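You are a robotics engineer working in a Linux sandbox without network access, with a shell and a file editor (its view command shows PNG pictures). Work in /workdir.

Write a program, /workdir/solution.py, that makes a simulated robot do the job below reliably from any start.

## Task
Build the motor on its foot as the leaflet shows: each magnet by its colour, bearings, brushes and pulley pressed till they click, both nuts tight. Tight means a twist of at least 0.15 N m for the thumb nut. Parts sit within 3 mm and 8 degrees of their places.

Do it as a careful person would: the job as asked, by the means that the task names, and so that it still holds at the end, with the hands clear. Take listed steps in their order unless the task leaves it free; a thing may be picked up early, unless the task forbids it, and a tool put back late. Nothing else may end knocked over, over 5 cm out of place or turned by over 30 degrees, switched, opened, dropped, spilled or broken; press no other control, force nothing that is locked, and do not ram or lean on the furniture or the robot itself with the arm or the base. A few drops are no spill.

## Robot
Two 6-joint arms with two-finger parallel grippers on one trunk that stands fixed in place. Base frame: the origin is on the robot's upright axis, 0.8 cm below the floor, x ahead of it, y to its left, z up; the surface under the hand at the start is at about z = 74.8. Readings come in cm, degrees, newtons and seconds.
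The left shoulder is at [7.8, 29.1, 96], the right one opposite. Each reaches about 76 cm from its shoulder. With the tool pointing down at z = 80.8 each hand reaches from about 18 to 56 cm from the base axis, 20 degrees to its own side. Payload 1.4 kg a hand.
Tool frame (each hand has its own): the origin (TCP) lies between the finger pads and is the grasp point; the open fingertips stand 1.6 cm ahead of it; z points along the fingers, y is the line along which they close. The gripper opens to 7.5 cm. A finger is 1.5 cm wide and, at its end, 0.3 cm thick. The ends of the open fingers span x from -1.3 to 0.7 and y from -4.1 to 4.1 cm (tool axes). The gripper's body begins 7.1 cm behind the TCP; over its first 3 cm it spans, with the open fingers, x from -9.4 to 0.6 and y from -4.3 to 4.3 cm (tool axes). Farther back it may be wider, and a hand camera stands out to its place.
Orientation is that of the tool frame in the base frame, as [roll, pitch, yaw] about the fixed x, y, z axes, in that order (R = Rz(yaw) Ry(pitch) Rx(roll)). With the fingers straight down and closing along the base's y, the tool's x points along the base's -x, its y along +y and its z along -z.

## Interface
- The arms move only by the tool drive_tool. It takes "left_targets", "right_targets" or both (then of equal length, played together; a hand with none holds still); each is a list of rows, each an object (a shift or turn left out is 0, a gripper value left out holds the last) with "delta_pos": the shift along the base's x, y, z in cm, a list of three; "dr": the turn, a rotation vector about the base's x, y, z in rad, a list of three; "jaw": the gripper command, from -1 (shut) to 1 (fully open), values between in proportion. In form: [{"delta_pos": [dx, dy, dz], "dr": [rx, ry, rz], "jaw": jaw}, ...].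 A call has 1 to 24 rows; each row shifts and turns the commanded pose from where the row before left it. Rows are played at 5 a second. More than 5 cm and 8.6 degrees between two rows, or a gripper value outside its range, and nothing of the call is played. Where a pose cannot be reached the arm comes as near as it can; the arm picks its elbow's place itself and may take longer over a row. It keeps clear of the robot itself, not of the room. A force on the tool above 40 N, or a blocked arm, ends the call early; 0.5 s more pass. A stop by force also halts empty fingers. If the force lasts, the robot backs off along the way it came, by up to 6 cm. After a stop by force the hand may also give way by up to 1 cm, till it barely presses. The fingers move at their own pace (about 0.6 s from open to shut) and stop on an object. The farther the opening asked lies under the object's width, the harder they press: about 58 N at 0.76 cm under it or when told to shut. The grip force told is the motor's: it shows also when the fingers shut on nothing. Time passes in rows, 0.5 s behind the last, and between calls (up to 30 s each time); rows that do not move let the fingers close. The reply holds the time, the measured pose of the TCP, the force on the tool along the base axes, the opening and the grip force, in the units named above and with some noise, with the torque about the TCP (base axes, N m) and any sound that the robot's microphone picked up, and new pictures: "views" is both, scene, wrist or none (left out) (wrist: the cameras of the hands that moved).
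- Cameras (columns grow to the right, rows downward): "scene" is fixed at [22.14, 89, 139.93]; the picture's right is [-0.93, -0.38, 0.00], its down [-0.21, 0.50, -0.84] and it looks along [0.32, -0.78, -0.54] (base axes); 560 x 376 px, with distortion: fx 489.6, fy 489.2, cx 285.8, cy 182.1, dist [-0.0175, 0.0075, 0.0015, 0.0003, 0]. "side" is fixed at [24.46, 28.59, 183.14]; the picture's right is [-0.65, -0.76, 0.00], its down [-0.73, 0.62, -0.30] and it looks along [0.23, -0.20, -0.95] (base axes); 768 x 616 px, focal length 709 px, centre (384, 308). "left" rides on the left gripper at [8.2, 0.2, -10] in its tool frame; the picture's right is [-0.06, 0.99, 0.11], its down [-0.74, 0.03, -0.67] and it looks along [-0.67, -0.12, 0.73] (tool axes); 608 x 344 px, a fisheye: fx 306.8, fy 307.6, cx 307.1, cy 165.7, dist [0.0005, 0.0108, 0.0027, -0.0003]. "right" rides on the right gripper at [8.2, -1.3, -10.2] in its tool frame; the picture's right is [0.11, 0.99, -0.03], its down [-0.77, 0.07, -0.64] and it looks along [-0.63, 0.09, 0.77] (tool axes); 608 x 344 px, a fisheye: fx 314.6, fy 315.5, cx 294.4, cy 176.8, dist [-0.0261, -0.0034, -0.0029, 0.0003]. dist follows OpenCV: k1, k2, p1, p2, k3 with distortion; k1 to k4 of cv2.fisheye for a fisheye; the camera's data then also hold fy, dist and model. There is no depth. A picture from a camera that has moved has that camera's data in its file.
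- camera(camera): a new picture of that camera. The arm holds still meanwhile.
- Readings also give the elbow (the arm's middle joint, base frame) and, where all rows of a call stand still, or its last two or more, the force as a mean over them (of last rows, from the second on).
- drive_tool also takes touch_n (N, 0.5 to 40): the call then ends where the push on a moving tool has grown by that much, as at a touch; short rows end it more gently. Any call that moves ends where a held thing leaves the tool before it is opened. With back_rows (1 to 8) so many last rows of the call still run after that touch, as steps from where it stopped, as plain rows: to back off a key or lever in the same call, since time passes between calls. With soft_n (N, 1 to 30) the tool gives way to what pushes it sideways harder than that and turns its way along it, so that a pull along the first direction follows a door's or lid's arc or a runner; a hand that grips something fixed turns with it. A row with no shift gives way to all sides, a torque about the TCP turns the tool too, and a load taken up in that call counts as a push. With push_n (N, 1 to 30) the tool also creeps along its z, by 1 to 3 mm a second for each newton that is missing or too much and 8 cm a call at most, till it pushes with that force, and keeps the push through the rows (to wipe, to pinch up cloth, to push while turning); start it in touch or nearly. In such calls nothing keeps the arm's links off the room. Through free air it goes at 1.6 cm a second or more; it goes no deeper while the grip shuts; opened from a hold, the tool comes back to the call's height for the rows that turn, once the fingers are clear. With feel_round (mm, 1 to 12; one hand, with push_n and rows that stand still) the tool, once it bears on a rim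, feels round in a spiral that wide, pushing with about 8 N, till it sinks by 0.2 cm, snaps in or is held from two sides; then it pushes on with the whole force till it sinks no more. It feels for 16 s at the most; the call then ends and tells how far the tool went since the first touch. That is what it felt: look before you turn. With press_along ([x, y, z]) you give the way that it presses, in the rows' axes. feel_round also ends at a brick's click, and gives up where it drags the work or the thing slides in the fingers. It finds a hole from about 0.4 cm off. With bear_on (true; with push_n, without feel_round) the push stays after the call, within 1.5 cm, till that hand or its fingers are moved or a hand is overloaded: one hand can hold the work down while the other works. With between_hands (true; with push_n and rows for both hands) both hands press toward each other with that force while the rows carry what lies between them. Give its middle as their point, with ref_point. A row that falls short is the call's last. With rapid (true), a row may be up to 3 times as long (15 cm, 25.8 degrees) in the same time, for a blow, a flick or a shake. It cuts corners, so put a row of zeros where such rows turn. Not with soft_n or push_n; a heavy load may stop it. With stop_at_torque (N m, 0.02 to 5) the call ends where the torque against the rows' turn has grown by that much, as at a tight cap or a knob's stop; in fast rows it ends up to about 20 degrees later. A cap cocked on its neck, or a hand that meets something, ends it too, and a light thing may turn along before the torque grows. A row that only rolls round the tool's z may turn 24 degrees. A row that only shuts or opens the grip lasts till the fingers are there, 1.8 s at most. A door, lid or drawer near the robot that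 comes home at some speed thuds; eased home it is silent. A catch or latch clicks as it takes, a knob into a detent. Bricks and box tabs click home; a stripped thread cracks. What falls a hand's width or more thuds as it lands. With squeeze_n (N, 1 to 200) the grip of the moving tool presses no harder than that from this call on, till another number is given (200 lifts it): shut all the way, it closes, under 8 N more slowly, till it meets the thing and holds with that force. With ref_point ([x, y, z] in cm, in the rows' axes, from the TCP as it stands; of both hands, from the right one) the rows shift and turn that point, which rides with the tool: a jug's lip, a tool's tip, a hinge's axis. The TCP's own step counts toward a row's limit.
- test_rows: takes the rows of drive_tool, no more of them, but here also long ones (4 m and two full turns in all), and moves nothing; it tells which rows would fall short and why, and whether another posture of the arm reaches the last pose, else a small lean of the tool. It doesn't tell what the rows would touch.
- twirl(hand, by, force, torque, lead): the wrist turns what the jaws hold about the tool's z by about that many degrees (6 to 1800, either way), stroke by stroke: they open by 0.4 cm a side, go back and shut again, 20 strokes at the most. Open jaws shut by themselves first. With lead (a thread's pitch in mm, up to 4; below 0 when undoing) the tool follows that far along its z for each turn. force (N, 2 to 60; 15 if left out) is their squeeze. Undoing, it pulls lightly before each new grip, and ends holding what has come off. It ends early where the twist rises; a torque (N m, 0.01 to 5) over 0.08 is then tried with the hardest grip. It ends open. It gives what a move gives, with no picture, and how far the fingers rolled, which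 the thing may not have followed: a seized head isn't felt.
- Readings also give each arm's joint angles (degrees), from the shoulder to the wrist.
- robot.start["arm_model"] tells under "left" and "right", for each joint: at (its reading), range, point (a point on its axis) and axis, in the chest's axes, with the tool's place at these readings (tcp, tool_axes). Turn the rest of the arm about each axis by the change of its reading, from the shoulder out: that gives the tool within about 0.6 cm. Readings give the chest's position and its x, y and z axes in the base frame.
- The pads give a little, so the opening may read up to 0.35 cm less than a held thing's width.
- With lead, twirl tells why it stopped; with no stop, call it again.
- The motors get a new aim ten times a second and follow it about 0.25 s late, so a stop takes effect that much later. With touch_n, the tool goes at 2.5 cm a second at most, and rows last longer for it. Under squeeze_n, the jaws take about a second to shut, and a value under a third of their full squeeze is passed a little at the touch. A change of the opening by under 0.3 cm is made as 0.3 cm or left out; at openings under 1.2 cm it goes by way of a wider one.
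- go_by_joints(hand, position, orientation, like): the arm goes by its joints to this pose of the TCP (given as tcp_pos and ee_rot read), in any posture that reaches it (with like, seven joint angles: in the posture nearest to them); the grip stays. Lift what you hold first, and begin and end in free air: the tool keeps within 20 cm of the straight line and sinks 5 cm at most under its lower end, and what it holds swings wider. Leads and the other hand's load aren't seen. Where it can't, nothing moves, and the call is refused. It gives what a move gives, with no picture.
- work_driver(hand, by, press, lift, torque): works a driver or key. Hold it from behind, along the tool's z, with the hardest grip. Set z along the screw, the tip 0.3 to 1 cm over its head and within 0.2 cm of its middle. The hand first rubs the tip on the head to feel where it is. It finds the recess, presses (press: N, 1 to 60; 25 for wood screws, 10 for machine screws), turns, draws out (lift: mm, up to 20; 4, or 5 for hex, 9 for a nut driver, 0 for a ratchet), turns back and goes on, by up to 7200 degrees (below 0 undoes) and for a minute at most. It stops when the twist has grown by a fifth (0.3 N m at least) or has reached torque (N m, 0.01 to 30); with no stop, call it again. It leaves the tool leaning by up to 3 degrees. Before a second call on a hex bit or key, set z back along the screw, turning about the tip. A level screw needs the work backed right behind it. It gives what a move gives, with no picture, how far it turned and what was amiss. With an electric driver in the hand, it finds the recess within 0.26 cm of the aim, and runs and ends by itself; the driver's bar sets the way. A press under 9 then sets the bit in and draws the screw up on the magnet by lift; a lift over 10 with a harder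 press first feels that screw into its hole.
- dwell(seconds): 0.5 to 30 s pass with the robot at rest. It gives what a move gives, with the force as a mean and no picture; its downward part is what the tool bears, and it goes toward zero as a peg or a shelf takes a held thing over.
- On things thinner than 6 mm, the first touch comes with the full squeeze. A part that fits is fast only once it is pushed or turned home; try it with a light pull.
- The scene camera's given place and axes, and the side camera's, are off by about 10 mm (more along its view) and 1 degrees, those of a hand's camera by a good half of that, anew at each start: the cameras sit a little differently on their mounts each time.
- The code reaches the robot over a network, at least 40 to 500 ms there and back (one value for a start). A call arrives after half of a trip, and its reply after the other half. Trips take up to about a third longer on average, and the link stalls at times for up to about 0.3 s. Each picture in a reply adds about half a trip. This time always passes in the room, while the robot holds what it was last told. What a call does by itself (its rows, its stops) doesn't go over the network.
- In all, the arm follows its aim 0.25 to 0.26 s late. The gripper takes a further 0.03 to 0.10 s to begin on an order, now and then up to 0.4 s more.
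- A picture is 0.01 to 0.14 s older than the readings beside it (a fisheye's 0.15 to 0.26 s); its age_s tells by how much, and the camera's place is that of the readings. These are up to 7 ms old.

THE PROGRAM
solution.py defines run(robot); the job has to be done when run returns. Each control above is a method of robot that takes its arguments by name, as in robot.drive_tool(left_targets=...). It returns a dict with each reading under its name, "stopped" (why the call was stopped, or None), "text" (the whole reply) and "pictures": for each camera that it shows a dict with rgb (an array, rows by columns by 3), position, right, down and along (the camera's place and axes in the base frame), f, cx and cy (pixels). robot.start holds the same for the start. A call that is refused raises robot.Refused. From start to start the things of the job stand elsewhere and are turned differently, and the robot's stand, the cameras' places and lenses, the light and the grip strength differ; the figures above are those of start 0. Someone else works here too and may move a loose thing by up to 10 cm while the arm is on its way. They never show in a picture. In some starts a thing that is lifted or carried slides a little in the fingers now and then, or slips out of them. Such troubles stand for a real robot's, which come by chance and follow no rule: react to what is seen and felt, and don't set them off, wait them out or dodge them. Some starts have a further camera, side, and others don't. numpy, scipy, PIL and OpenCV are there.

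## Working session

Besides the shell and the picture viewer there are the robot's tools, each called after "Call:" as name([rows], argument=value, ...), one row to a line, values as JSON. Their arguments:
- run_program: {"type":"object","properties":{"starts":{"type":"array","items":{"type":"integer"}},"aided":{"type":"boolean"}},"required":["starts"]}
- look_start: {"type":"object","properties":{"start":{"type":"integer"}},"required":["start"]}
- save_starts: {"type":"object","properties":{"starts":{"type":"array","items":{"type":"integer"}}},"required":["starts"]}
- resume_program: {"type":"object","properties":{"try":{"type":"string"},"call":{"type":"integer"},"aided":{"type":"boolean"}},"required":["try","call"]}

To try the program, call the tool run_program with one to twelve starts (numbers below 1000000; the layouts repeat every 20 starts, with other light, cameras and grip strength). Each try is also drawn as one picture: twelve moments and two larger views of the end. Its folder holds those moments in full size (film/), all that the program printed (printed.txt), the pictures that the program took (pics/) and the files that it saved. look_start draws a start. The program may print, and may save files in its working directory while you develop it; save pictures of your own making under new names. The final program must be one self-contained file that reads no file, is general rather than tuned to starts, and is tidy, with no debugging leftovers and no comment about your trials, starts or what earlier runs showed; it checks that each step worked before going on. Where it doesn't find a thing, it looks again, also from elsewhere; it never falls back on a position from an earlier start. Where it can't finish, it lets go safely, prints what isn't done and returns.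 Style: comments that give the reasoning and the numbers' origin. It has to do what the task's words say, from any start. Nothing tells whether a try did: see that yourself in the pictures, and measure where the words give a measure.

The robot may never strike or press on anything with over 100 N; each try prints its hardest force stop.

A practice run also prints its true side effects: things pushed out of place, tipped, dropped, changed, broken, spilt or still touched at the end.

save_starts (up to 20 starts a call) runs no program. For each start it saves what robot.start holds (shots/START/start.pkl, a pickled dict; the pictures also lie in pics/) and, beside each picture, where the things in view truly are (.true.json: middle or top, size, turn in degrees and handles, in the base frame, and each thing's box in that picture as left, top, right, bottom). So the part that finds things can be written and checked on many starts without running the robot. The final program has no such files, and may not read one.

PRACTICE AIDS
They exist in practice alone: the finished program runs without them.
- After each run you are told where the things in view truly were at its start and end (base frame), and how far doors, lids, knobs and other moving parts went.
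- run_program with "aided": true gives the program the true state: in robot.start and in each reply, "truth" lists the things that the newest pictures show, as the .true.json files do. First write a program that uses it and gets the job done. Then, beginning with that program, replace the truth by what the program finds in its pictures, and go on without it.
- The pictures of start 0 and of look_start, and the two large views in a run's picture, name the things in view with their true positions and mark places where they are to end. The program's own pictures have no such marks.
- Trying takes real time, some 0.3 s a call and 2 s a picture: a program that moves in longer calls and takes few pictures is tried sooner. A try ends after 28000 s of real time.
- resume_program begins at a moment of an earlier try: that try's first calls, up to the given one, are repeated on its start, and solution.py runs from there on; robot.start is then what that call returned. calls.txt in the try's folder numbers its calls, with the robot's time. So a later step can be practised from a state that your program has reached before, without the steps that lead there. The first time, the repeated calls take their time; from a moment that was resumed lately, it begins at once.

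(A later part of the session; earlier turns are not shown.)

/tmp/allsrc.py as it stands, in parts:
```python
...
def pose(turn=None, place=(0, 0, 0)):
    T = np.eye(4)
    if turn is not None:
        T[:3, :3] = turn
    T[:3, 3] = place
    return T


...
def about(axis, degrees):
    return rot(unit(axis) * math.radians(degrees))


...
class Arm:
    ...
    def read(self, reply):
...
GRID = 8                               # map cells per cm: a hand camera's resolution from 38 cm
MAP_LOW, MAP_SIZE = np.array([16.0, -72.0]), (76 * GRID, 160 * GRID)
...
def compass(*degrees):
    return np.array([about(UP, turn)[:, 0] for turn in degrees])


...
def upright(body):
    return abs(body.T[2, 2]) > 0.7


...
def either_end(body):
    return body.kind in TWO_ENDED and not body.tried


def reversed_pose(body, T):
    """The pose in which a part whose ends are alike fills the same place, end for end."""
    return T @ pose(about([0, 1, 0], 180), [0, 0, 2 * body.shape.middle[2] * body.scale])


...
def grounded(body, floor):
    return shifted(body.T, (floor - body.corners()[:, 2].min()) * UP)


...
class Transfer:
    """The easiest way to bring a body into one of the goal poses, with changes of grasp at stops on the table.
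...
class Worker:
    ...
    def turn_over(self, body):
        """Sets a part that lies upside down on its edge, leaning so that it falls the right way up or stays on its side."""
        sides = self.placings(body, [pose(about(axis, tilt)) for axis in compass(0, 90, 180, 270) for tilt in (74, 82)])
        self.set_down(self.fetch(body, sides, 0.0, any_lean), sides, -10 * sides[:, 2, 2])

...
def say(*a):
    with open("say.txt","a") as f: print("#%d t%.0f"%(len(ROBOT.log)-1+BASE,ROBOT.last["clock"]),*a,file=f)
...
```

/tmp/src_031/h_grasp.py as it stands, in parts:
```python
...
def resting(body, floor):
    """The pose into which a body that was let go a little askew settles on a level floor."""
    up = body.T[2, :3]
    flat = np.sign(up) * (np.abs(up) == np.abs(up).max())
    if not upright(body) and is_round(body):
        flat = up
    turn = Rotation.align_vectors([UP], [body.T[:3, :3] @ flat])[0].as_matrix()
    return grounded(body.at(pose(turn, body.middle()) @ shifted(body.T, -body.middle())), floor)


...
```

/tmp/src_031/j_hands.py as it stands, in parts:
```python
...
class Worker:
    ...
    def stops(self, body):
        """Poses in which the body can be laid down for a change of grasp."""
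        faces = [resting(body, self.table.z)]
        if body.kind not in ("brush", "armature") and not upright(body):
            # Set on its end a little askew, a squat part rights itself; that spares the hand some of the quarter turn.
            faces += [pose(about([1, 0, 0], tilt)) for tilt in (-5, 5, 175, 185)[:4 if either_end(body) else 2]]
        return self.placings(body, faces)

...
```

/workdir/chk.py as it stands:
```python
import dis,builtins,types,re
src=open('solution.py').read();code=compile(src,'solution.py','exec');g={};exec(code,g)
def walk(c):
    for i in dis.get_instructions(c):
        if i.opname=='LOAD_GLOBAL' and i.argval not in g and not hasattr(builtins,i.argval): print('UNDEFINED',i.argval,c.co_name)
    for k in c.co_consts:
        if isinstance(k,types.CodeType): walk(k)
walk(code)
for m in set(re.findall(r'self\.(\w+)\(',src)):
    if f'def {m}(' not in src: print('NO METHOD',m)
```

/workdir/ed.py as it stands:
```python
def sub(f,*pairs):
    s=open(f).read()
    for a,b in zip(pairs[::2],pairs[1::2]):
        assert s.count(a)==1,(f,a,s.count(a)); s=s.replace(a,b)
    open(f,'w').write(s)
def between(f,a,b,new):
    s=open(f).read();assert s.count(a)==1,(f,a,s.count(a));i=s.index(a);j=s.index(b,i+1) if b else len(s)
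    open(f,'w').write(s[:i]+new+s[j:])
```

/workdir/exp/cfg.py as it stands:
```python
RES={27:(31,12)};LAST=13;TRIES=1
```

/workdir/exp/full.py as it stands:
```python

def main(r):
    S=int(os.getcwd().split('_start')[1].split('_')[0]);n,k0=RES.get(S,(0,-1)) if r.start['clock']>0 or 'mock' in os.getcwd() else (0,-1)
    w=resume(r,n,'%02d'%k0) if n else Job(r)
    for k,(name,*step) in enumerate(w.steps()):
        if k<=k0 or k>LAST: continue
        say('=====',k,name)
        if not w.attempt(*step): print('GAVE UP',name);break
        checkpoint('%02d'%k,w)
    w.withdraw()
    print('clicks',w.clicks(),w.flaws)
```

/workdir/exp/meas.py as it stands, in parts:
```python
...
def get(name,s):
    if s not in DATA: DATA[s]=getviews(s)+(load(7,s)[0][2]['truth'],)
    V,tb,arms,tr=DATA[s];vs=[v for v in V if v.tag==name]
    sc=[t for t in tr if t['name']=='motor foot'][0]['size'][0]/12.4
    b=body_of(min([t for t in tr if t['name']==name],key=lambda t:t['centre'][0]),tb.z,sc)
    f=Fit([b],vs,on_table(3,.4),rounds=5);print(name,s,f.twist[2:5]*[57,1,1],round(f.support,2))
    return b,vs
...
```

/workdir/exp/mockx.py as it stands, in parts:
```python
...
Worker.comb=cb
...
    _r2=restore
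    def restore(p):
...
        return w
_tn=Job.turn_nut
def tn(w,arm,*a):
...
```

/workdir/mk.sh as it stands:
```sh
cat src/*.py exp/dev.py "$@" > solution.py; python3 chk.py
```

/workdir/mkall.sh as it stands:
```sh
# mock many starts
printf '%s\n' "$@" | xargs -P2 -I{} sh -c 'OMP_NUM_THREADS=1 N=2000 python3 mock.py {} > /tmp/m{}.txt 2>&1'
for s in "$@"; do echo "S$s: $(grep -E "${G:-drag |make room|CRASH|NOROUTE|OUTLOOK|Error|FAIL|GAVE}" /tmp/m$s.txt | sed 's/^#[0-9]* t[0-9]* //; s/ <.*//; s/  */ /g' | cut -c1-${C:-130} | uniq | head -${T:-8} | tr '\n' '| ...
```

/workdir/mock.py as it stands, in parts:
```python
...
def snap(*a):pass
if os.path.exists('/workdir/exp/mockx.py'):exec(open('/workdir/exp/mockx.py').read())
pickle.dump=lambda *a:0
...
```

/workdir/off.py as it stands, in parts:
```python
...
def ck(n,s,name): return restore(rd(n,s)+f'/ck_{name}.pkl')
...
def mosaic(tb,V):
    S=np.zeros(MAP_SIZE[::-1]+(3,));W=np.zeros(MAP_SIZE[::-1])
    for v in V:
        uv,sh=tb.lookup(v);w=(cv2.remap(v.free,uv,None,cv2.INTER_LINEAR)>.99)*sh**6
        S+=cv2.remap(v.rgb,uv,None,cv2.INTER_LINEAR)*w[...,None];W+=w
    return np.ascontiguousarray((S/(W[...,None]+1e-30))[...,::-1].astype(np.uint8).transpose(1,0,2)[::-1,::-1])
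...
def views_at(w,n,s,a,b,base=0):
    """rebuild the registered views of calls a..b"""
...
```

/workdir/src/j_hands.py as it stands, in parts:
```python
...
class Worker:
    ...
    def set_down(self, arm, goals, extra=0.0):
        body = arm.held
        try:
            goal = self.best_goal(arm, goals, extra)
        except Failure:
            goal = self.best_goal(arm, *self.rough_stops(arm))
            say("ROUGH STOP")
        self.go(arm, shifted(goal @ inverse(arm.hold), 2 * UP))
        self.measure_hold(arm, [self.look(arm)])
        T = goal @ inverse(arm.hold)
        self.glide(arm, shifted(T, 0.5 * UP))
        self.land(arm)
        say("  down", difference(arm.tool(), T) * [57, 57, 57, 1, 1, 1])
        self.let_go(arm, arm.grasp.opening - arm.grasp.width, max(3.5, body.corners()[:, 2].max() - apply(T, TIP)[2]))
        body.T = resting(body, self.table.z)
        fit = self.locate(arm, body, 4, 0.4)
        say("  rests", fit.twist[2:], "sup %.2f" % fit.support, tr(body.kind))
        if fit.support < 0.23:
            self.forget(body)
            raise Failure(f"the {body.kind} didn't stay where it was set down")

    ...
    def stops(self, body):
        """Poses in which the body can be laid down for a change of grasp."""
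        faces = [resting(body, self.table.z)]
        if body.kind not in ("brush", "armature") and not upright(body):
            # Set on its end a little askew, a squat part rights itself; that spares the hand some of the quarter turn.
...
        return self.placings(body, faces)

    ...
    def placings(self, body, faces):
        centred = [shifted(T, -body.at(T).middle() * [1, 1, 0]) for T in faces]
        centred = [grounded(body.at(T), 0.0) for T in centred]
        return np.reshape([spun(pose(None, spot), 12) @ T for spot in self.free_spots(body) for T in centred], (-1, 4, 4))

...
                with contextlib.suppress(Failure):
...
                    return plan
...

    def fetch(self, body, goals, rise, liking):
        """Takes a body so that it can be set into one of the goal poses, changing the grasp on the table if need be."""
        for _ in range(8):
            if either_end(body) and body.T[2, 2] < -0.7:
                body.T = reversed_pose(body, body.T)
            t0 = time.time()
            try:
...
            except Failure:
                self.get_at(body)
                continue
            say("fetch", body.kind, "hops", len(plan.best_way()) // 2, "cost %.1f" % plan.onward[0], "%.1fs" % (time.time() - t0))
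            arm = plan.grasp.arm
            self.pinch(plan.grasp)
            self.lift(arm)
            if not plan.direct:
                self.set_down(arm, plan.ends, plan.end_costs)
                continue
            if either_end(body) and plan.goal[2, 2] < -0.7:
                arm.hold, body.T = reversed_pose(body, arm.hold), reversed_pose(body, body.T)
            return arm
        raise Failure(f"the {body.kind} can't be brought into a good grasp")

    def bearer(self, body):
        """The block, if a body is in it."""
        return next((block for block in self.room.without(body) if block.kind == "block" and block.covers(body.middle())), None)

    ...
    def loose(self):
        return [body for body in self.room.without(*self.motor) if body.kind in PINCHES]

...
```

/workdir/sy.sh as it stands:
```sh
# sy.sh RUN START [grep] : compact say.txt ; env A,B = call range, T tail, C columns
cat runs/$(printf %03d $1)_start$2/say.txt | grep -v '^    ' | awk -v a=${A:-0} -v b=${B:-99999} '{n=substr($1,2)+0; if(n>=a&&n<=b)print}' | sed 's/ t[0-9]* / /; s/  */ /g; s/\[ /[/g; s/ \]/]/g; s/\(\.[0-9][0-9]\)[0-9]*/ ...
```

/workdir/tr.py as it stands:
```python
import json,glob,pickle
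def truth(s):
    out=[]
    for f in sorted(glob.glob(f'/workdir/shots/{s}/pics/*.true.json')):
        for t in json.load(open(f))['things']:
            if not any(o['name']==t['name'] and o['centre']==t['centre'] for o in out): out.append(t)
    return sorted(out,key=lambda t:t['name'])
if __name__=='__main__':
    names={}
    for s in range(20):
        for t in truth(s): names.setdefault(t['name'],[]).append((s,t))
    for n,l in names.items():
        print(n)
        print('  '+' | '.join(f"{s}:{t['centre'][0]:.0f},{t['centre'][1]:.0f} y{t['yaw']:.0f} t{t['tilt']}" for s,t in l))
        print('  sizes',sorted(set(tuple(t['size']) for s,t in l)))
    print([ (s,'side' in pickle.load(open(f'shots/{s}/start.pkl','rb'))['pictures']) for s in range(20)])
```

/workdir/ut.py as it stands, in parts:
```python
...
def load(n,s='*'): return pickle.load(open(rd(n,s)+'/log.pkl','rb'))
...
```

```bash
cd /workdir && export OMP_NUM_THREADS=1 && cat > t_.py <<'E'
from ed import *
between('src/j_hands.py','    def turn_over(self, body):','    def bearer(self, body):','')
between('src/j_hands.py','    def fetch(self, body, goals, rise, liking):','            except Failure:','''    def transfer(self, body, goals, rise, liking):
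        if either_end(body) and not upright(body):
            goals = np.vstack([goals, reversed_pose(body, goals)])
        if body.T[2, 2] < -0.7 < goals[:, 2, 2].min(initial=0) - 1:
            # A part that lies upside down is first tipped as far as a hand can, to fall on its side or the right way up.
            for tilt in range(76, 112, 7):
                sides = self.placings(body, [pose(about(axis, tilt)) for axis in compass(0, 90, 180, 270)])
                with contextlib.suppress(Failure):
                    plan = Transfer(self.room, self.arms, body, sides, self.stops(body), any_lean, 0.0, self.rng)
                    say("turn over", tilt, plan.direct)
                    plan.direct = False
                    return plan
        return Transfer(self.room, self.arms, body, goals, self.stops(body), liking, rise, self.rng)

    def fetch(self, body, goals, rise, liking):
        """Takes a body so that it can be set into one of the goal poses, changing the grasp on the table if need be."""
        for _ in range(8):
            if either_end(body) and body.T[2, 2] < -0.7:
                body.T = reversed_pose(body, body.T)
            t0 = time.time()
            try:
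                plan = self.transfer(body, goals, rise, liking)
''')
sub('src/j_hands.py','''            faces += [pose(about([1, 0, 0], tilt)) for tilt in (-5, 5, 175, 185)[:4 if either_end(body) else 2]]
''','''            askew = 5 if body.shape.box[1, 2] > 3 else 25
            faces += [pose(about(axis, askew + end)) for end in (0, 180)[:1 + either_end(body)]
                      for axis in compass(0, 180, 90, 270)[:2 if askew == 5 else 4]]
''','if body.T[2, 2] < -0.7 < goals[:, 2, 2].min(initial=0) - 1:','if body.T[2, 2] < -0.7 and (goals[:, 2, 2] > 0.7).all():')
s=open('exp/mockx.py').read()
i=s.index('if S==27:');j=s.index('_tn=')
open('exp/mockx.py','w').write(s[:i]+'''if os.environ.get('FLIP'):
    _r2=restore
    def restore(p):
        w=_r2(p);k,a=os.environ['FLIP'].split(',')
        for b in [b for b in w.loose() if b.kind==k]:
            b.T=b.T@pose(about([1,0,0],float(a)));b.T=grounded(b,w.table.z)
            if k=='nut' and a=='180': b.T=pickle.load(open('/tmp/nutT.pkl','rb'))
        return w
'''+s[j:])
E
python3 t_.py
t(){ echo "RES={27:(31,$1)};LAST=$2;TRIES=1" > exp/cfg.py; sh mk.sh exp/aid.py exp/full.py exp/cfg.py; echo "-- $3"; FLIP=$3 N=2000 timeout 250 python3 mock.py 27 2>&1 | grep -E 'rake|fetch|FAIL|CRASH|Error|turn over|room|pick|GAVE' | sed 's/ <.*//; s/\[0.*//' | cut -c1-150 | head -12; }
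t 12 13 nut,180; t 7 8 shield,180; t 5 6 spacer,90; t 8 9 bearing,90; t 10 11 brush,180
```

```text
-- nut,180
#1492 t0 turn over 97 True
#1492 t0 fetch nut hops 1 cost 5.6 1.7s
#1497 t16 pick nut left lean 54 open 2.9 
#1515 t43 fetch nut hops 2 cost 10.8 0.6s
#1518 t54 pick nut left lean -26 open 4.1 
#1537 t86 fetch nut hops 1 cost 6.4 0.3s
#1542 t100 pick nut right lean -1 open 4.1 
-- shield,180
#1031 t0 turn over 83 True
#1031 t0 fetch shield hops 1 cost 6.3 1.4s
#1035 t10 pick shield left lean 50 open 6.7 
#1052 t36 fetch shield hops 2 cost 5.7 0.8s
#1056 t49 pick shield left lean -29 open 7.5 
#1073 t73 fetch shield hops 1 cost 3.2 0.3s
#1075 t77 pick shield left lean 8 open 7.5 
-- spacer,90
#872 t12 rake [-7.5   0.26 -0.  ] spacer right -0.8910065241883678 [-7.04 56.39 72.48 22.47 90.08 66.22] [ 0.94 -0.01  0.57]
#875 t23   raked [-6.55  0.38  0.57]
#887 t52 fetch spacer hops 2 cost 7.4 0.9s
#890 t59 pick spacer right lean 41 open 3.5 
#911 t99 fetch spacer hops 1 cost 3.8 0.3s
#913 t105 pick spacer right lean 10 open 3.5 
-- bearing,90
#1103 t0 fetch bearing hops 2 cost 6.2 1.7s
#1106 t7 pick bearing right lean 42 open 4.3 
#1123 t35 fetch bearing hops 1 cost 3.1 0.3s
#1125 t38 pick bearing right lean 10 open 4.3 
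-- brush,180
#1213 t12 rake [-7.48  0.51 -0.  ] brush right -0.8910065241883677 [ 27.31  57.63  72.08  21.65  95.14 -63.88] 
#1216 t22   raked [-6.68  0.73  0.18]
#1226 t40 fetch brush hops 1 cost 9.2 0.5s
#1229 t49 pick brush right lean -9 open 3.0 
```

```bash
cd /workdir && export OMP_NUM_THREADS=1 && cat > t_.py <<'E'
from ed import *
sub('src/h_grasp.py','''        flat = up
''','''        flat = up * [1, 1, body.kind == "armature"]
''')
E
python3 t_.py; echo 'RES={};LAST=99;TRIES=5' > exp/cfg.py; sh mk.sh exp/aid.py exp/full.py exp/cfg.py; sh mkall.sh 14 9; du -sh runs; df -h . | tail -1
```

```text
S14: OUTLOOKS 0 left [52.07 -9.86 75.36] [ 62. 54. 49. 78. 90. -108.] [ 0.98 -0.17 -0. ]|GAVE UP tightening the nuts|drag 17.3 [38. 15.] -30 w 0.5 ['shield'] 2s|drag 5.9 [33. 12.] 15 w 3.8 [] 0s|drag 5.3 [33. 12.] 15 w 3.8 [] 1s|FAILURE the nut doesn't come tight ['tighten_nuts', 'tn', 'turn_nut']| #5021
S9: NOROUTE right [18. 52. 89. 63. 45. 43.] 25.0 2.77 92 [ 37.56 -15.17 78.53 1. ] 4.3|NOROUTE right [ 95. 21. 90. 47. 134. 60.] 41.0 4.36 4 [10.16 16.89 94.54 0.18] 4.3|GAVE UP tightening the nuts|drag 10.7 [35. 9.] -30 w 3.3 ['spacer', 'red magnet', 'fan'] 2s|drag 2.1 [33. 6.] -15 w 3.3 [] 1s|FAILURE the nut doesn't come tight ['tighten_nuts', 'tn', 'turn_nut']| #5268
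9.1G	runs
/dev/vda        252G   11G   71G  14% /
```

```bash
cd /workdir && cat exp/cfg.py && sh mk.sh exp/aid.py exp/full.py exp/cfg.py && grep -c "turn over" solution.py && ls runs | tail -3
```

```text
RES={};LAST=99;TRIES=5
1
031_start36
031_start37
031_start39
```

Call:
run_program(starts=[38,29,30,31,23,47,54,57,20], aided=true)

```text
start 38: the program ran to its end; ended at 276 s after 99 calls; force stops 0; side effects: none; picture: runs/032_start38/film.png
truly, at the start (base frame, cm): motor foot middle [52.9, 26.3, 79.4], turned 16.0 degrees; copper armature middle [38.0, 4.5, 80.1], turned 159.0 degrees; brass spacer middle [48.9, -1.1, 74.7], turned -6.0 degrees; steel motor can middle [35.1, 29.3, 77.6], turned 137.0 degrees; end shield middle [37.0, 16.8, 75.0], turned -102.0 degrees; cooling fan middle [44.9, 68.3, 75.3], turned 19.0 degrees; ball bearing middle [44.0, 9.0, 74.7], turned 158.0 degrees; red magnet middle [54.1, -15.4, 75.1], turned 76.0 degrees; blue magnet middle [42.7, 48.5, 75.1], turned 96.0 degrees; ball bearing middle [44.0, 21.7, 74.7], turned 112.0 degrees; yellow carbon brush middle [60.9, 14.2, 74.7], turned 10.0 degrees; yellow carbon brush middle [62.8, 10.7, 74.7], turned -58.0 degrees; thumb nut middle [55.9, 35.7, 75.0], turned 119.0 degrees; thumb nut middle [54.1, -2.2, 75.0], turned -25.0 degrees; black pulley middle [46.1, 40.7, 75.0], turned -4.0 degrees; parts block middle [55.3, 10.7, 75.6], turned -76.0 degrees
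truly, at the end (base frame, cm): motor foot middle [52.9, 26.3, 79.4], turned 16.0 degrees; copper armature middle [38.0, 4.5, 80.1], turned 159.0 degrees; brass spacer middle [48.9, -1.1, 74.7], turned -6.0 degrees; steel motor can middle [35.1, 29.3, 77.6], turned 137.0 degrees; end shield middle [37.0, 16.8, 75.0], turned -102.0 degrees; cooling fan middle [44.9, 68.3, 75.3], turned 19.0 degrees; ball bearing middle [44.0, 9.0, 74.7], turned 158.0 degrees; red magnet middle [54.1, -15.4, 75.1], turned 76.0 degrees; blue magnet middle [42.7, 48.5, 75.1], turned 96.0 degrees; ball bearing middle [44.0, 21.7, 74.7], turned 112.0 degrees; yellow carbon brush middle [60.9, 14.2, 74.7], turned 10.0 degrees; yellow carbon brush middle [62.8, 10.7, 74.7], turned -58.0 degrees; thumb nut middle [55.9, 35.7, 75.0], turned 119.0 degrees; thumb nut middle [54.1, -2.2, 75.0], turned -25.0 degrees; black pulley middle [46.1, 40.7, 75.0], turned -4.0 degrees; parts block middle [55.3, 10.7, 75.6], turned -76.0 degrees
Trouble: the foot can't be brought within reach.
Trouble: the foot can't be brought within reach.
Trouble: the foot can't be brought within reach.
Trouble: the foot can't be brought within reach.
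Trouble: the foot can't be brought within reach.
GAVE UP placing the foot
clicks 0 []

start 29: the program ran to its end; ended at 3003 s after 1710 calls; force stops 0; side effects: none; picture: runs/032_start29/film.png
truly, at the start (base frame, cm): motor foot middle [57.9, -2.9, 79.4], turned -100.0 degrees; copper armature middle [37.4, -7.2, 80.0], turned 142.0 degrees; brass spacer middle [49.2, -2.0, 75.3], turned 154.0 degrees; steel motor can middle [62.1, 23.7, 77.8], turned -85.0 degrees; end shield middle [57.8, 11.6, 75.5], turned 100.0 degrees; cooling fan middle [30.7, 15.3, 75.9], turned -73.0 degrees; ball bearing middle [48.0, -16.7, 75.3], turned 92.0 degrees; red magnet middle [47.0, 6.8, 75.6], turned -148.0 degrees; blue magnet middle [67.0, 6.5, 75.6], turned 111.0 degrees; ball bearing middle [42.4, -23.0, 75.3], turned 51.0 degrees; yellow carbon brush middle [57.5, -23.0, 75.3], turned -110.0 degrees; yellow carbon brush middle [70.5, -19.0, 75.3], turned -34.0 degrees; thumb nut middle [46.6, -32.6, 75.5], turned 143.0 degrees; thumb nut middle [51.2, -31.3, 75.5], turned 46.0 degrees; black pulley middle [50.6, 19.4, 75.6], turned -134.0 degrees; scrap tray middle [54.4, 69.1, 76.1], turned -86.0 degrees
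truly, at the end (base frame, cm): motor foot middle [34.2, 7.0, 79.4], turned -11.0 degrees; copper armature middle [34.2, 6.9, 81.7], turned 93.0 degrees; brass spacer middle [34.2, 7.0, 81.8], turned 123.0 degrees; steel motor can middle [34.2, 6.9, 79.3], turned 10.0 degrees; end shield middle [34.3, 6.9, 82.9], turned 169.0 degrees; cooling fan middle [34.3, 6.9, 84.7], turned -41.0 degrees; ball bearing middle [34.2, 7.0, 76.9], turned 61.0 degrees; red magnet middle [33.9, 5.4, 78.5], turned -10.0 degrees; blue magnet middle [34.6, 8.5, 78.5], turned -11.0 degrees; ball bearing middle [34.3, 6.9, 83.4], turned 79.0 degrees; yellow carbon brush middle [33.9, 5.1, 82.8], turned 169.0 degrees; yellow carbon brush middle [34.6, 8.7, 82.8], turned -12.0 degrees; thumb nut middle [37.8, 6.2, 83.6], turned -13.0 degrees; thumb nut middle [30.7, 7.7, 83.6], turned -72.0 degrees; black pulley middle [34.2, 6.9, 86.3], turned 146.0 degrees; parts block middle [64.0, -20.5, 76.1], turned -86.0 degrees
Trouble: the fingers missed the red magnet.
Trouble: the arms are in each other's way.
clicks 7 []

start 30: the program ran to its end; ended at 2436 s after 1257 calls; force stops 0; side effects: none; picture: runs/032_start30/film.png
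truly, at the start (base frame, cm): motor foot middle [50.3, 16.6, 78.8], turned -154.0 degrees; copper armature middle [42.0, -7.0, 79.5], turned 178.0 degrees; brass spacer middle [64.0, 24.7, 74.4], turned -23.0 degrees; steel motor can middle [52.1, 40.1, 77.1], turned 51.0 degrees; end shield middle [31.4, 38.2, 74.6], turned 120.0 degrees; cooling fan middle [32.6, 25.8, 75.0], turned 23.0 degrees; ball bearing middle [37.9, 11.4, 74.4], turned 112.0 degrees; red magnet middle [43.4, 63.9, 74.7], turned -34.0 degrees; blue magnet middle [53.0, 32.6, 74.7], turned 81.0 degrees; ball bearing middle [55.2, 6.5, 74.4], turned -177.0 degrees; yellow carbon brush middle [68.6, 19.4, 74.4], turned -63.0 degrees; yellow carbon brush middle [68.1, 10.0, 74.4], turned -68.0 degrees; thumb nut middle [48.0, -0.5, 74.6], turned -148.0 degrees; thumb nut middle [59.2, -11.3, 74.6], turned 105.0 degrees; black pulley middle [61.5, 57.7, 74.7], turned 4.0 degrees
truly, at the end (base frame, cm): motor foot middle [37.0, 3.0, 78.8], turned -150.0 degrees; copper armature middle [37.0, 3.0, 81.4], turned 156.0 degrees; brass spacer middle [37.0, 2.9, 81.4], turned -14.0 degrees; steel motor can middle [37.0, 3.0, 78.8], turned -39.0 degrees; end shield middle [37.0, 3.0, 82.6], turned -150.0 degrees; cooling fan middle [32.6, 25.8, 75.0], turned 23.0 degrees; ball bearing middle [37.0, 3.0, 83.2], turned -128.0 degrees; red magnet middle [36.2, 4.5, 77.8], turned -149.0 degrees; blue magnet middle [37.9, 1.4, 77.8], turned -150.0 degrees; ball bearing middle [37.0, 3.0, 76.1], turned -135.0 degrees; yellow carbon brush middle [36.0, 4.7, 82.6], turned 30.0 degrees; yellow carbon brush middle [38.0, 1.2, 82.6], turned -149.0 degrees; thumb nut middle [33.6, 1.0, 83.5], turned 86.0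 degrees; thumb nut middle [40.5, 5.0, 83.9], turned 85.0 degrees; black pulley middle [61.5, 57.7, 74.7], turned 4.0 degrees
Trouble: the nut slipped out.
Trouble: there is no room to turn the nut.
Trouble: there is no room to turn the nut.
Trouble: there is no room to turn the nut.
Trouble: there is no room to turn the nut.
GAVE UP the second nut
clicks 6 []

start 31: the program ran to its end; ended at 3864 s after 1977 calls; force stops 0; side effects: none; picture: runs/032_start31/film.png
truly, at the start (base frame, cm): motor foot middle [49.1, 15.6, 78.2], turned -1.0 degrees; copper armature middle [35.1, -1.8, 78.9], turned -85.0 degrees; brass spacer middle [42.6, 3.3, 73.7], turned 43.0 degrees; steel motor can middle [51.4, 37.3, 76.5], turned -136.0 degrees; end shield middle [45.3, 55.7, 73.9], turned 138.0 degrees; cooling fan middle [35.7, -8.3, 74.3], turned -71.0 degrees; ball bearing middle [48.8, -10.8, 73.7], turned -155.0 degrees; red magnet middle [35.6, 17.7, 74.0], turned -124.0 degrees; blue magnet middle [41.6, 30.2, 74.0], turned 42.0 degrees; ball bearing middle [45.7, -19.9, 73.7], turned -93.0 degrees; yellow carbon brush middle [65.1, 3.1, 73.7], turned 70.0 degrees; yellow carbon brush middle [55.5, -9.9, 73.7], turned -12.0 degrees; thumb nut middle [32.5, 35.1, 73.9], turned 135.0 degrees; thumb nut middle [41.7, -22.2, 73.9], turned -179.0 degrees; black pulley middle [29.2, 24.2, 74.0], turned -80.0 degrees
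truly, at the end (base frame, cm): motor foot middle [34.6, 12.0, 78.2], turned -29.0 degrees; copper armature middle [34.5, 12.0, 80.8], turned -142.0 degrees; brass spacer middle [34.6, 12.0, 80.9], turned 101.0 degrees; steel motor can middle [34.5, 12.0, 78.2], turned -144.0 degrees; end shield middle [34.5, 12.0, 82.1], turned 151.0 degrees; cooling fan middle [34.5, 12.0, 84.1], turned -141.0 degrees; ball bearing middle [34.6, 12.0, 75.5], turned 85.0 degrees; red magnet middle [33.7, 10.4, 77.2], turned -31.0 degrees; blue magnet middle [35.4, 13.6, 77.2], turned -27.0 degrees; ball bearing middle [34.5, 12.0, 82.7], turned -30.0 degrees; yellow carbon brush middle [35.5, 13.7, 82.1], turned -28.0 degrees; yellow carbon brush middle [33.5, 10.2, 82.1], turned 149.0 degrees; thumb nut middle [38.1, 10.0, 82.9], turned -31.0 degrees; thumb nut middle [31.0, 14.0, 82.9], turned -37.0 degrees; black pulley middle [34.5, 12.0, 85.9], turned 165.0 degrees
Trouble: the blue magnet isn't where it was.
Trouble: the blue magnet slipped out.
clicks 7 []

start 23: the program ran to its end; ended at 3454 s after 2216 calls; force stops 1, the hardest at 40 N; side effects: none; picture: runs/032_start23/film.png
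truly, at the start (base frame, cm): motor foot middle [55.5, 13.9, 78.1], turned 25.0 degrees; copper armature middle [33.5, 7.1, 78.8], turned -161.0 degrees; brass spacer middle [29.7, -10.0, 73.7], turned -18.0 degrees; steel motor can middle [54.4, 27.1, 76.4], turned 11.0 degrees; end shield middle [59.4, 39.5, 74.0], turned 115.0 degrees; cooling fan middle [28.9, 21.4, 74.3], turned 28.0 degrees; ball bearing middle [48.3, 1.3, 73.7], turned -177.0 degrees; red magnet middle [39.5, 54.6, 74.1], turned -147.0 degrees; blue magnet middle [47.9, 35.1, 74.1], turned 89.0 degrees; ball bearing middle [39.1, 1.2, 73.7], turned 139.0 degrees; yellow carbon brush middle [43.6, 5.7, 73.7], turned 41.0 degrees; yellow carbon brush middle [70.6, -3.0, 75.6], turned 109.0 degrees; thumb nut middle [41.9, 29.1, 74.0], turned 87.0 degrees; thumb nut middle [57.6, -5.5, 74.0], turned -80.0 degrees; black pulley middle [40.5, 35.3, 74.0], turned -28.0 degrees
truly, at the end (base frame, cm): motor foot middle [35.4, -7.8, 78.1], turned 1.0 degrees; copper armature middle [35.4, -7.7, 80.6], turned 116.0 degrees; brass spacer middle [35.4, -7.7, 80.6], turned -111.0 degrees; steel motor can middle [35.5, -7.8, 78.0], turned 0.0 degrees; end shield middle [35.5, -7.7, 81.8], turned -180.0 degrees; cooling fan middle [35.4, -7.7, 83.7], turned -68.0 degrees; ball bearing middle [35.5, -7.7, 82.3], turned -126.0 degrees; red magnet middle [35.5, -9.5, 77.1], turned 1.0 degrees; blue magnet middle [35.4, -6.0, 77.1], turned 2.0 degrees; ball bearing middle [35.4, -7.8, 75.4], turned 170.0 degrees; yellow carbon brush middle [35.5, -9.7, 81.8], turned -180.0 degrees; yellow carbon brush middle [35.4, -5.8, 81.8], turned 0.0 degrees; thumb nut middle [31.5, -7.8, 82.6], turned 87.0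 degrees; thumb nut middle [39.4, -7.7, 82.6], turned -175.0 degrees; black pulley middle [35.4, -7.7, 85.5], turned -20.0 degrees
Trouble: the brush isn't where it was.
Trouble: the brush doesn't go in.
Trouble: the fingers missed the brush.
clicks 7 []

start 47: the program ran to its end; ended at 4224 s after 2170 calls; force stops 0; side effects: none; picture: runs/032_start47/film.png
truly, at the start (base frame, cm): motor foot middle [55.1, 3.9, 79.8], turned -88.0 degrees; copper armature middle [41.6, -9.2, 80.5], turned -23.0 degrees; brass spacer middle [62.2, -31.8, 75.2], turned 116.0 degrees; steel motor can middle [65.8, 26.6, 78.0], turned 66.0 degrees; end shield middle [50.9, 36.0, 75.4], turned -89.0 degrees; cooling fan middle [42.5, 18.1, 75.8], turned 3.0 degrees; ball bearing middle [30.3, -7.2, 75.2], turned 132.0 degrees; red magnet middle [37.4, 8.5, 75.6], turned 113.0 degrees; blue magnet middle [43.6, -28.3, 75.6], turned -110.0 degrees; ball bearing middle [37.2, -22.1, 75.2], turned -65.0 degrees; yellow carbon brush middle [56.8, -7.3, 75.2], turned -147.0 degrees; yellow carbon brush middle [58.0, -24.4, 77.1], turned 85.0 degrees; thumb nut middle [55.3, 18.6, 75.4], turned -46.0 degrees; thumb nut middle [46.8, -10.8, 75.4], turned -88.0 degrees; black pulley middle [42.8, 30.7, 75.5], turned 118.0 degrees
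truly, at the end (base frame, cm): motor foot middle [34.8, 5.4, 79.8], turned 3.0 degrees; copper armature middle [34.8, 5.3, 82.4], turned 0.0 degrees; brass spacer middle [34.8, 5.3, 82.4], turned -165.0 degrees; steel motor can middle [34.8, 5.4, 79.7], turned 25.0 degrees; end shield middle [34.8, 5.3, 83.7], turned -177.0 degrees; cooling fan middle [34.8, 5.3, 85.7], turned 149.0 degrees; ball bearing middle [34.8, 5.4, 77.0], turned 77.0 degrees; red magnet middle [34.9, 3.6, 78.8], turned 3.0 degrees; blue magnet middle [34.7, 7.2, 78.8], turned 2.0 degrees; ball bearing middle [34.8, 5.3, 84.2], turned -56.0 degrees; yellow carbon brush middle [34.9, 3.2, 83.6], turned -177.0 degrees; yellow carbon brush middle [34.7, 7.3, 83.6], turned -178.0 degrees; thumb nut middle [30.7, 5.1, 84.5], turned -146.0 degrees; thumb nut middle [38.9, 5.6, 84.5], turned 63.0 degrees; black pulley middle [34.8, 5.3, 87.6], turned 150.0 degrees; parts block middle [58.4, -19.2, 76.0], turned -96.0 degrees
Trouble: the fingers missed the red magnet.
clicks 7 []

start 54: the program ran to its end; ended at 3321 s after 2079 calls; force stops 0; side effects: none; picture: runs/032_start54/film.png
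truly, at the start (base frame, cm): motor foot middle [57.8, 1.3, 79.6], turned -43.0 degrees; copper armature middle [29.1, -2.3, 80.3], turned -129.0 degrees; brass spacer middle [63.5, -8.0, 75.0], turned -136.0 degrees; steel motor can middle [62.5, 40.3, 77.8], turned 32.0 degrees; end shield middle [32.9, 12.1, 75.2], turned 106.0 degrees; cooling fan middle [59.9, 15.6, 75.6], turned 109.0 degrees; ball bearing middle [37.5, -2.5, 75.0], turned -152.0 degrees; red magnet middle [49.3, 20.1, 75.3], turned -32.0 degrees; blue magnet middle [58.3, 24.5, 75.3], turned 162.0 degrees; ball bearing middle [51.2, -25.0, 75.0], turned 7.0 degrees; yellow carbon brush middle [60.8, -11.8, 75.0], turned 75.0 degrees; yellow carbon brush middle [51.9, -9.5, 75.6], turned -119.0 degrees; thumb nut middle [42.8, 30.6, 75.2], turned -119.0 degrees; thumb nut middle [39.4, -7.2, 75.2], turned 129.0 degrees; black pulley middle [40.8, -20.8, 75.3], turned -24.0 degrees; parts block middle [51.3, -13.3, 75.8], turned -96.0 degrees
truly, at the end (base frame, cm): motor foot middle [34.4, 13.0, 79.6], turned 16.0 degrees; copper armature middle [34.4, 12.9, 82.2], turned -78.0 degrees; brass spacer middle [34.4, 13.0, 82.3], turned -127.0 degrees; steel motor can middle [34.4, 12.9, 79.5], turned 2.0 degrees; end shield middle [34.4, 12.9, 83.5], turned -164.0 degrees; cooling fan middle [34.4, 12.9, 85.6], turned 60.0 degrees; ball bearing middle [34.4, 13.0, 76.8], turned -174.0 degrees; red magnet middle [34.9, 11.2, 78.6], turned 17.0 degrees; blue magnet middle [33.9, 14.7, 78.6], turned 16.0 degrees; ball bearing middle [34.4, 12.9, 84.1], turned 19.0 degrees; yellow carbon brush middle [33.8, 14.9, 83.5], turned 16.0 degrees; yellow carbon brush middle [35.0, 10.9, 83.5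], turned -164.0 degrees; thumb nut middle [38.4, 14.1, 84.4], turned 68.0 degrees; thumb nut middle [30.4, 11.8, 84.4], turned 157.0 degrees; black pulley middle [34.4, 12.9, 87.5], turned 63.0 degrees; parts block middle [51.3, -13.4, 75.8], turned -96.0 degrees
Trouble: the fingers missed the red magnet.
clicks 6 []

start 57: the program ran to its end; ended at 3212 s after 1692 calls; force stops 0; side effects: none; picture: runs/032_start57/film.png
truly, at the start (base frame, cm): motor foot middle [53.1, 5.4, 78.0], turned 95.0 degrees; copper armature middle [37.5, 5.4, 78.7], turned 121.0 degrees; brass spacer middle [35.8, -22.9, 73.6], turned 169.0 degrees; steel motor can middle [31.6, 20.0, 76.3], turned 155.0 degrees; end shield middle [67.4, 45.3, 73.9], turned -1.0 degrees; cooling fan middle [52.7, 33.9, 74.2], turned -161.0 degrees; ball bearing middle [42.3, -4.3, 73.6], turned -38.0 degrees; red magnet middle [65.0, 22.2, 74.0], turned 176.0 degrees; blue magnet middle [55.5, 23.8, 74.0], turned -67.0 degrees; ball bearing middle [37.2, 14.1, 73.6], turned -118.0 degrees; yellow carbon brush middle [68.3, -10.0, 73.6], turned -18.0 degrees; yellow carbon brush middle [59.7, -19.1, 75.5], turned 101.0 degrees; thumb nut middle [45.8, -12.6, 73.9], turned 10.0 degrees; thumb nut middle [52.1, -19.2, 73.9], turned 77.0 degrees; black pulley middle [44.7, 27.1, 73.9], turned -70.0 degrees
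truly, at the end (base frame, cm): motor foot middle [36.1, 1.8, 78.0], turned 179.0 degrees; copper armature middle [36.1, 1.8, 80.5], turned 98.0 degrees; brass spacer middle [36.2, 1.8, 80.5], turned -162.0 degrees; steel motor can middle [36.1, 1.8, 77.9], turned 164.0 degrees; end shield middle [36.1, 1.8, 81.7], turned -1.0 degrees; cooling fan middle [36.1, 1.8, 83.6], turned -129.0 degrees; ball bearing middle [36.1, 1.8, 82.2], turned 25.0 degrees; red magnet middle [36.2, 3.5, 77.0], turned 178.0 degrees; blue magnet middle [36.1, 0.1, 77.0], turned -180.0 degrees; ball bearing middle [36.1, 1.8, 75.3], turned -147.0 degrees; yellow carbon brush middle [36.1, -0.2, 81.6], turned 178.0 degrees; yellow carbon brush middle [36.2, 3.7, 81.6], turned 180.0 degrees; thumb nut middle [32.2, 1.9, 82.5], turned -135.0 degrees; thumb nut middle [40.0, 1.7, 82.5], turned -127.0 degrees; black pulley middle [36.1, 1.8, 85.4], turned -131.0 degrees; parts block middle [58.7, -14.2, 74.4], turned -79.0 degrees
Trouble: the blue magnet didn't stay where it was set down.
Trouble: the can slipped out.
clicks 7 []

start 20: the program ran to its end; ended at 3504 s after 1972 calls; force stops 0; side effects: none; picture: runs/032_start20/film.png
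truly, at the start (base frame, cm): motor foot middle [56.0, 5.6, 79.5], turned -121.0 degrees; copper armature middle [43.8, -2.1, 80.2], turned 1.0 degrees; brass spacer middle [51.8, -12.3, 75.2], turned -32.0 degrees; steel motor can middle [57.6, 37.4, 77.9], turned -99.0 degrees; end shield middle [34.4, 6.6, 75.5], turned -11.0 degrees; cooling fan middle [68.2, 47.6, 75.8], turned 114.0 degrees; ball bearing middle [47.2, -9.5, 75.2], turned -47.0 degrees; red magnet middle [37.0, 17.5, 77.0], turned -90.0 degrees; blue magnet middle [66.6, 17.4, 75.6], turned 10.0 degrees; ball bearing middle [47.1, -19.1, 75.2], turned -102.0 degrees; yellow carbon brush middle [67.9, -7.0, 75.2], turned 21.0 degrees; yellow carbon brush middle [59.2, -24.3, 75.2], turned 62.0 degrees; thumb nut middle [52.2, -20.5, 75.5], turned -167.0 degrees; thumb nut middle [41.8, -18.5, 75.5], turned 65.0 degrees; black pulley middle [30.8, 21.4, 75.5], turned -92.0 degrees
truly, at the end (base frame, cm): motor foot middle [35.2, 0.1, 79.5], turned -178.0 degrees; copper armature middle [35.2, 0.1, 82.0], turned -3.0 degrees; brass spacer middle [35.2, 0.1, 82.0], turned -71.0 degrees; steel motor can middle [35.2, 0.0, 79.4], turned -150.0 degrees; end shield middle [35.2, 0.1, 83.1], turned 2.0 degrees; cooling fan middle [68.2, 47.6, 75.8], turned 114.0 degrees; ball bearing middle [35.2, 0.1, 76.9], turned -62.0 degrees; red magnet middle [35.2, 1.8, 78.6], turned -177.0 degrees; blue magnet middle [35.3, -1.6, 78.6], turned -178.0 degrees; ball bearing middle [35.2, 0.1, 83.7], turned -50.0 degrees; yellow carbon brush middle [35.1, 2.0, 83.1], turned 2.0 degrees; yellow carbon brush middle [35.3, -1.9, 83.1], turned -177.0 degrees; thumb nut middle [39.1, 0.2, 83.9], turned -139.0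 degrees; thumb nut middle [31.4, -0.1, 83.9], turned -70.0 degrees; black pulley middle [30.8, 21.4, 75.5], turned -92.0 degrees
Trouble: no fan is found.
Trouble: no fan is found.
Trouble: no fan is found.
Trouble: no fan is found.
Trouble: no fan is found.
GAVE UP the fan
clicks 6 []
```

```bash
cd /workdir && export OMP_NUM_THREADS=1; T=30 C=120 sh sy.sh 32 54 'heard|=====' | sed 's/TEXT//; s/\[.heard.\]//' | paste -sd' ' | cut -c1-1500; echo; T=30 C=120 sh sy.sh 32 30 'drag|turn nut|motor at' | sed 's/ <.*//'; echo;  T=12 C=420 sh sy.sh 32 20 'found .|review' | sed 's/ <.*//'; cat > t_.py <<'E'
from off import *
ims=[]
for s in (38,20):
    w=ck(32,s,'00')
    V=views_at(w,32,s,1,43)
    m=mosaic(w.table,V);ims.append(cv2.resize(m,None,fx=1200/m.shape[1],fy=1200/m.shape[1]))
    o=(w.room.open<0.5).T[::-1,::-1].astype(np.uint8);o=cv2.resize(o,ims[-1].shape[1::-1]);cv2.drawContours(ims[-1],cv2.findContours(o,cv2.RETR_LIST,cv2.CHAIN_APPROX_NONE)[0],-1,(0,0,255),1)
cv2.imwrite('/tmp/a.png',np.vstack(ims));print(MAP_LOW,MAP_SIZE,GRID)
E
python3 t_.py
```

```text
#0 ===== 0 finding the parts #85 ===== 1 placing the foot #255 ===== 2 the lower bearing #298  ['heard: snap']  #300 ===== 3 the red magnet #397  ['heard: snap']  #401 ===== 4 the blue magnet #678  ['heard: snap']  #682 ===== 5 the armature #830 ===== 6 the spacer #922 ===== 7 the can #973 ===== 8 the shield #1002  ['heard: pop']  #1030 ===== 9 the upper bearing #1108  ['heard: snap']  #1110 ===== 10 the first brush #1292  ['heard: snap']  #1295 ===== 11 the second brush #1382  ['heard: snap']  #1385 ===== 12 the first nut #1530 ===== 13 the second nut #1718 ===== 14 tightening the nuts #1987 ===== 15 the fan #2013 ===== 16 the pulley #2066  ['heard: snap'] 

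#43 drag 3.3 [33. 3.] 180 w 3.6 ['bearing'] 2s
#80 dragged None [9.5 .6 -1.6] [1.03 -3.05 2.12 2.13 .95 .26]
#93 motor at [35.29 4.24] -169 sup .52 size 1.01 .99
#974 turn nut 3.9 .15 .14 left -30.0 -160.0
#1160 motor at [37.2 3.17] -150 sup .47 size 1.01 1.00
#1227 motor at [37.19 3.17] -150 sup .46 size 1.01 1.00
#1238 motor at [37.19 3.17] -150 sup .44 size 1.01 .99
#1248 motor at [37.19 3.15] -150 sup .49 size 1.01 1.00

#43 found block[59.8 -11.6]1/.69
#43 found blue [66.9 17.3]0/.75 pulle[31.1 21.3]1/.72 nut[42. -18.6]1/.67 nut[52.3 -20.7]1/.66 space[52. -12.4]1/.65 armat[44. -2.2]1/.63 beari[47.2 -19.2]1/.63 shiel[34.6 6.6]1/.62 can[57.9 37.3]1/.61 beari[47.4 -9.6]1/.60 brush[68.1 -7.2]0/.53 red m[37.3 17.4]1/.51 brush[59.3 -24.4]0/.49
#1745 FAILURE no fan is found ['fit_fan', 'onto_shaft', 'bring']
#1798 FAILURE no fan is found ['fit_fan', 'onto_shaft', 'bring']
#1853 FAILURE no fan is found ['fit_fan', 'onto_shaft', 'bring']
#1908 FAILURE no fan is found ['fit_fan', 'onto_shaft', 'bring']
#1963 FAILURE no fan is found ['fit_fan', 'onto_shaft', 'bring']
[ 16. -72.] (608, 1280) 8
```

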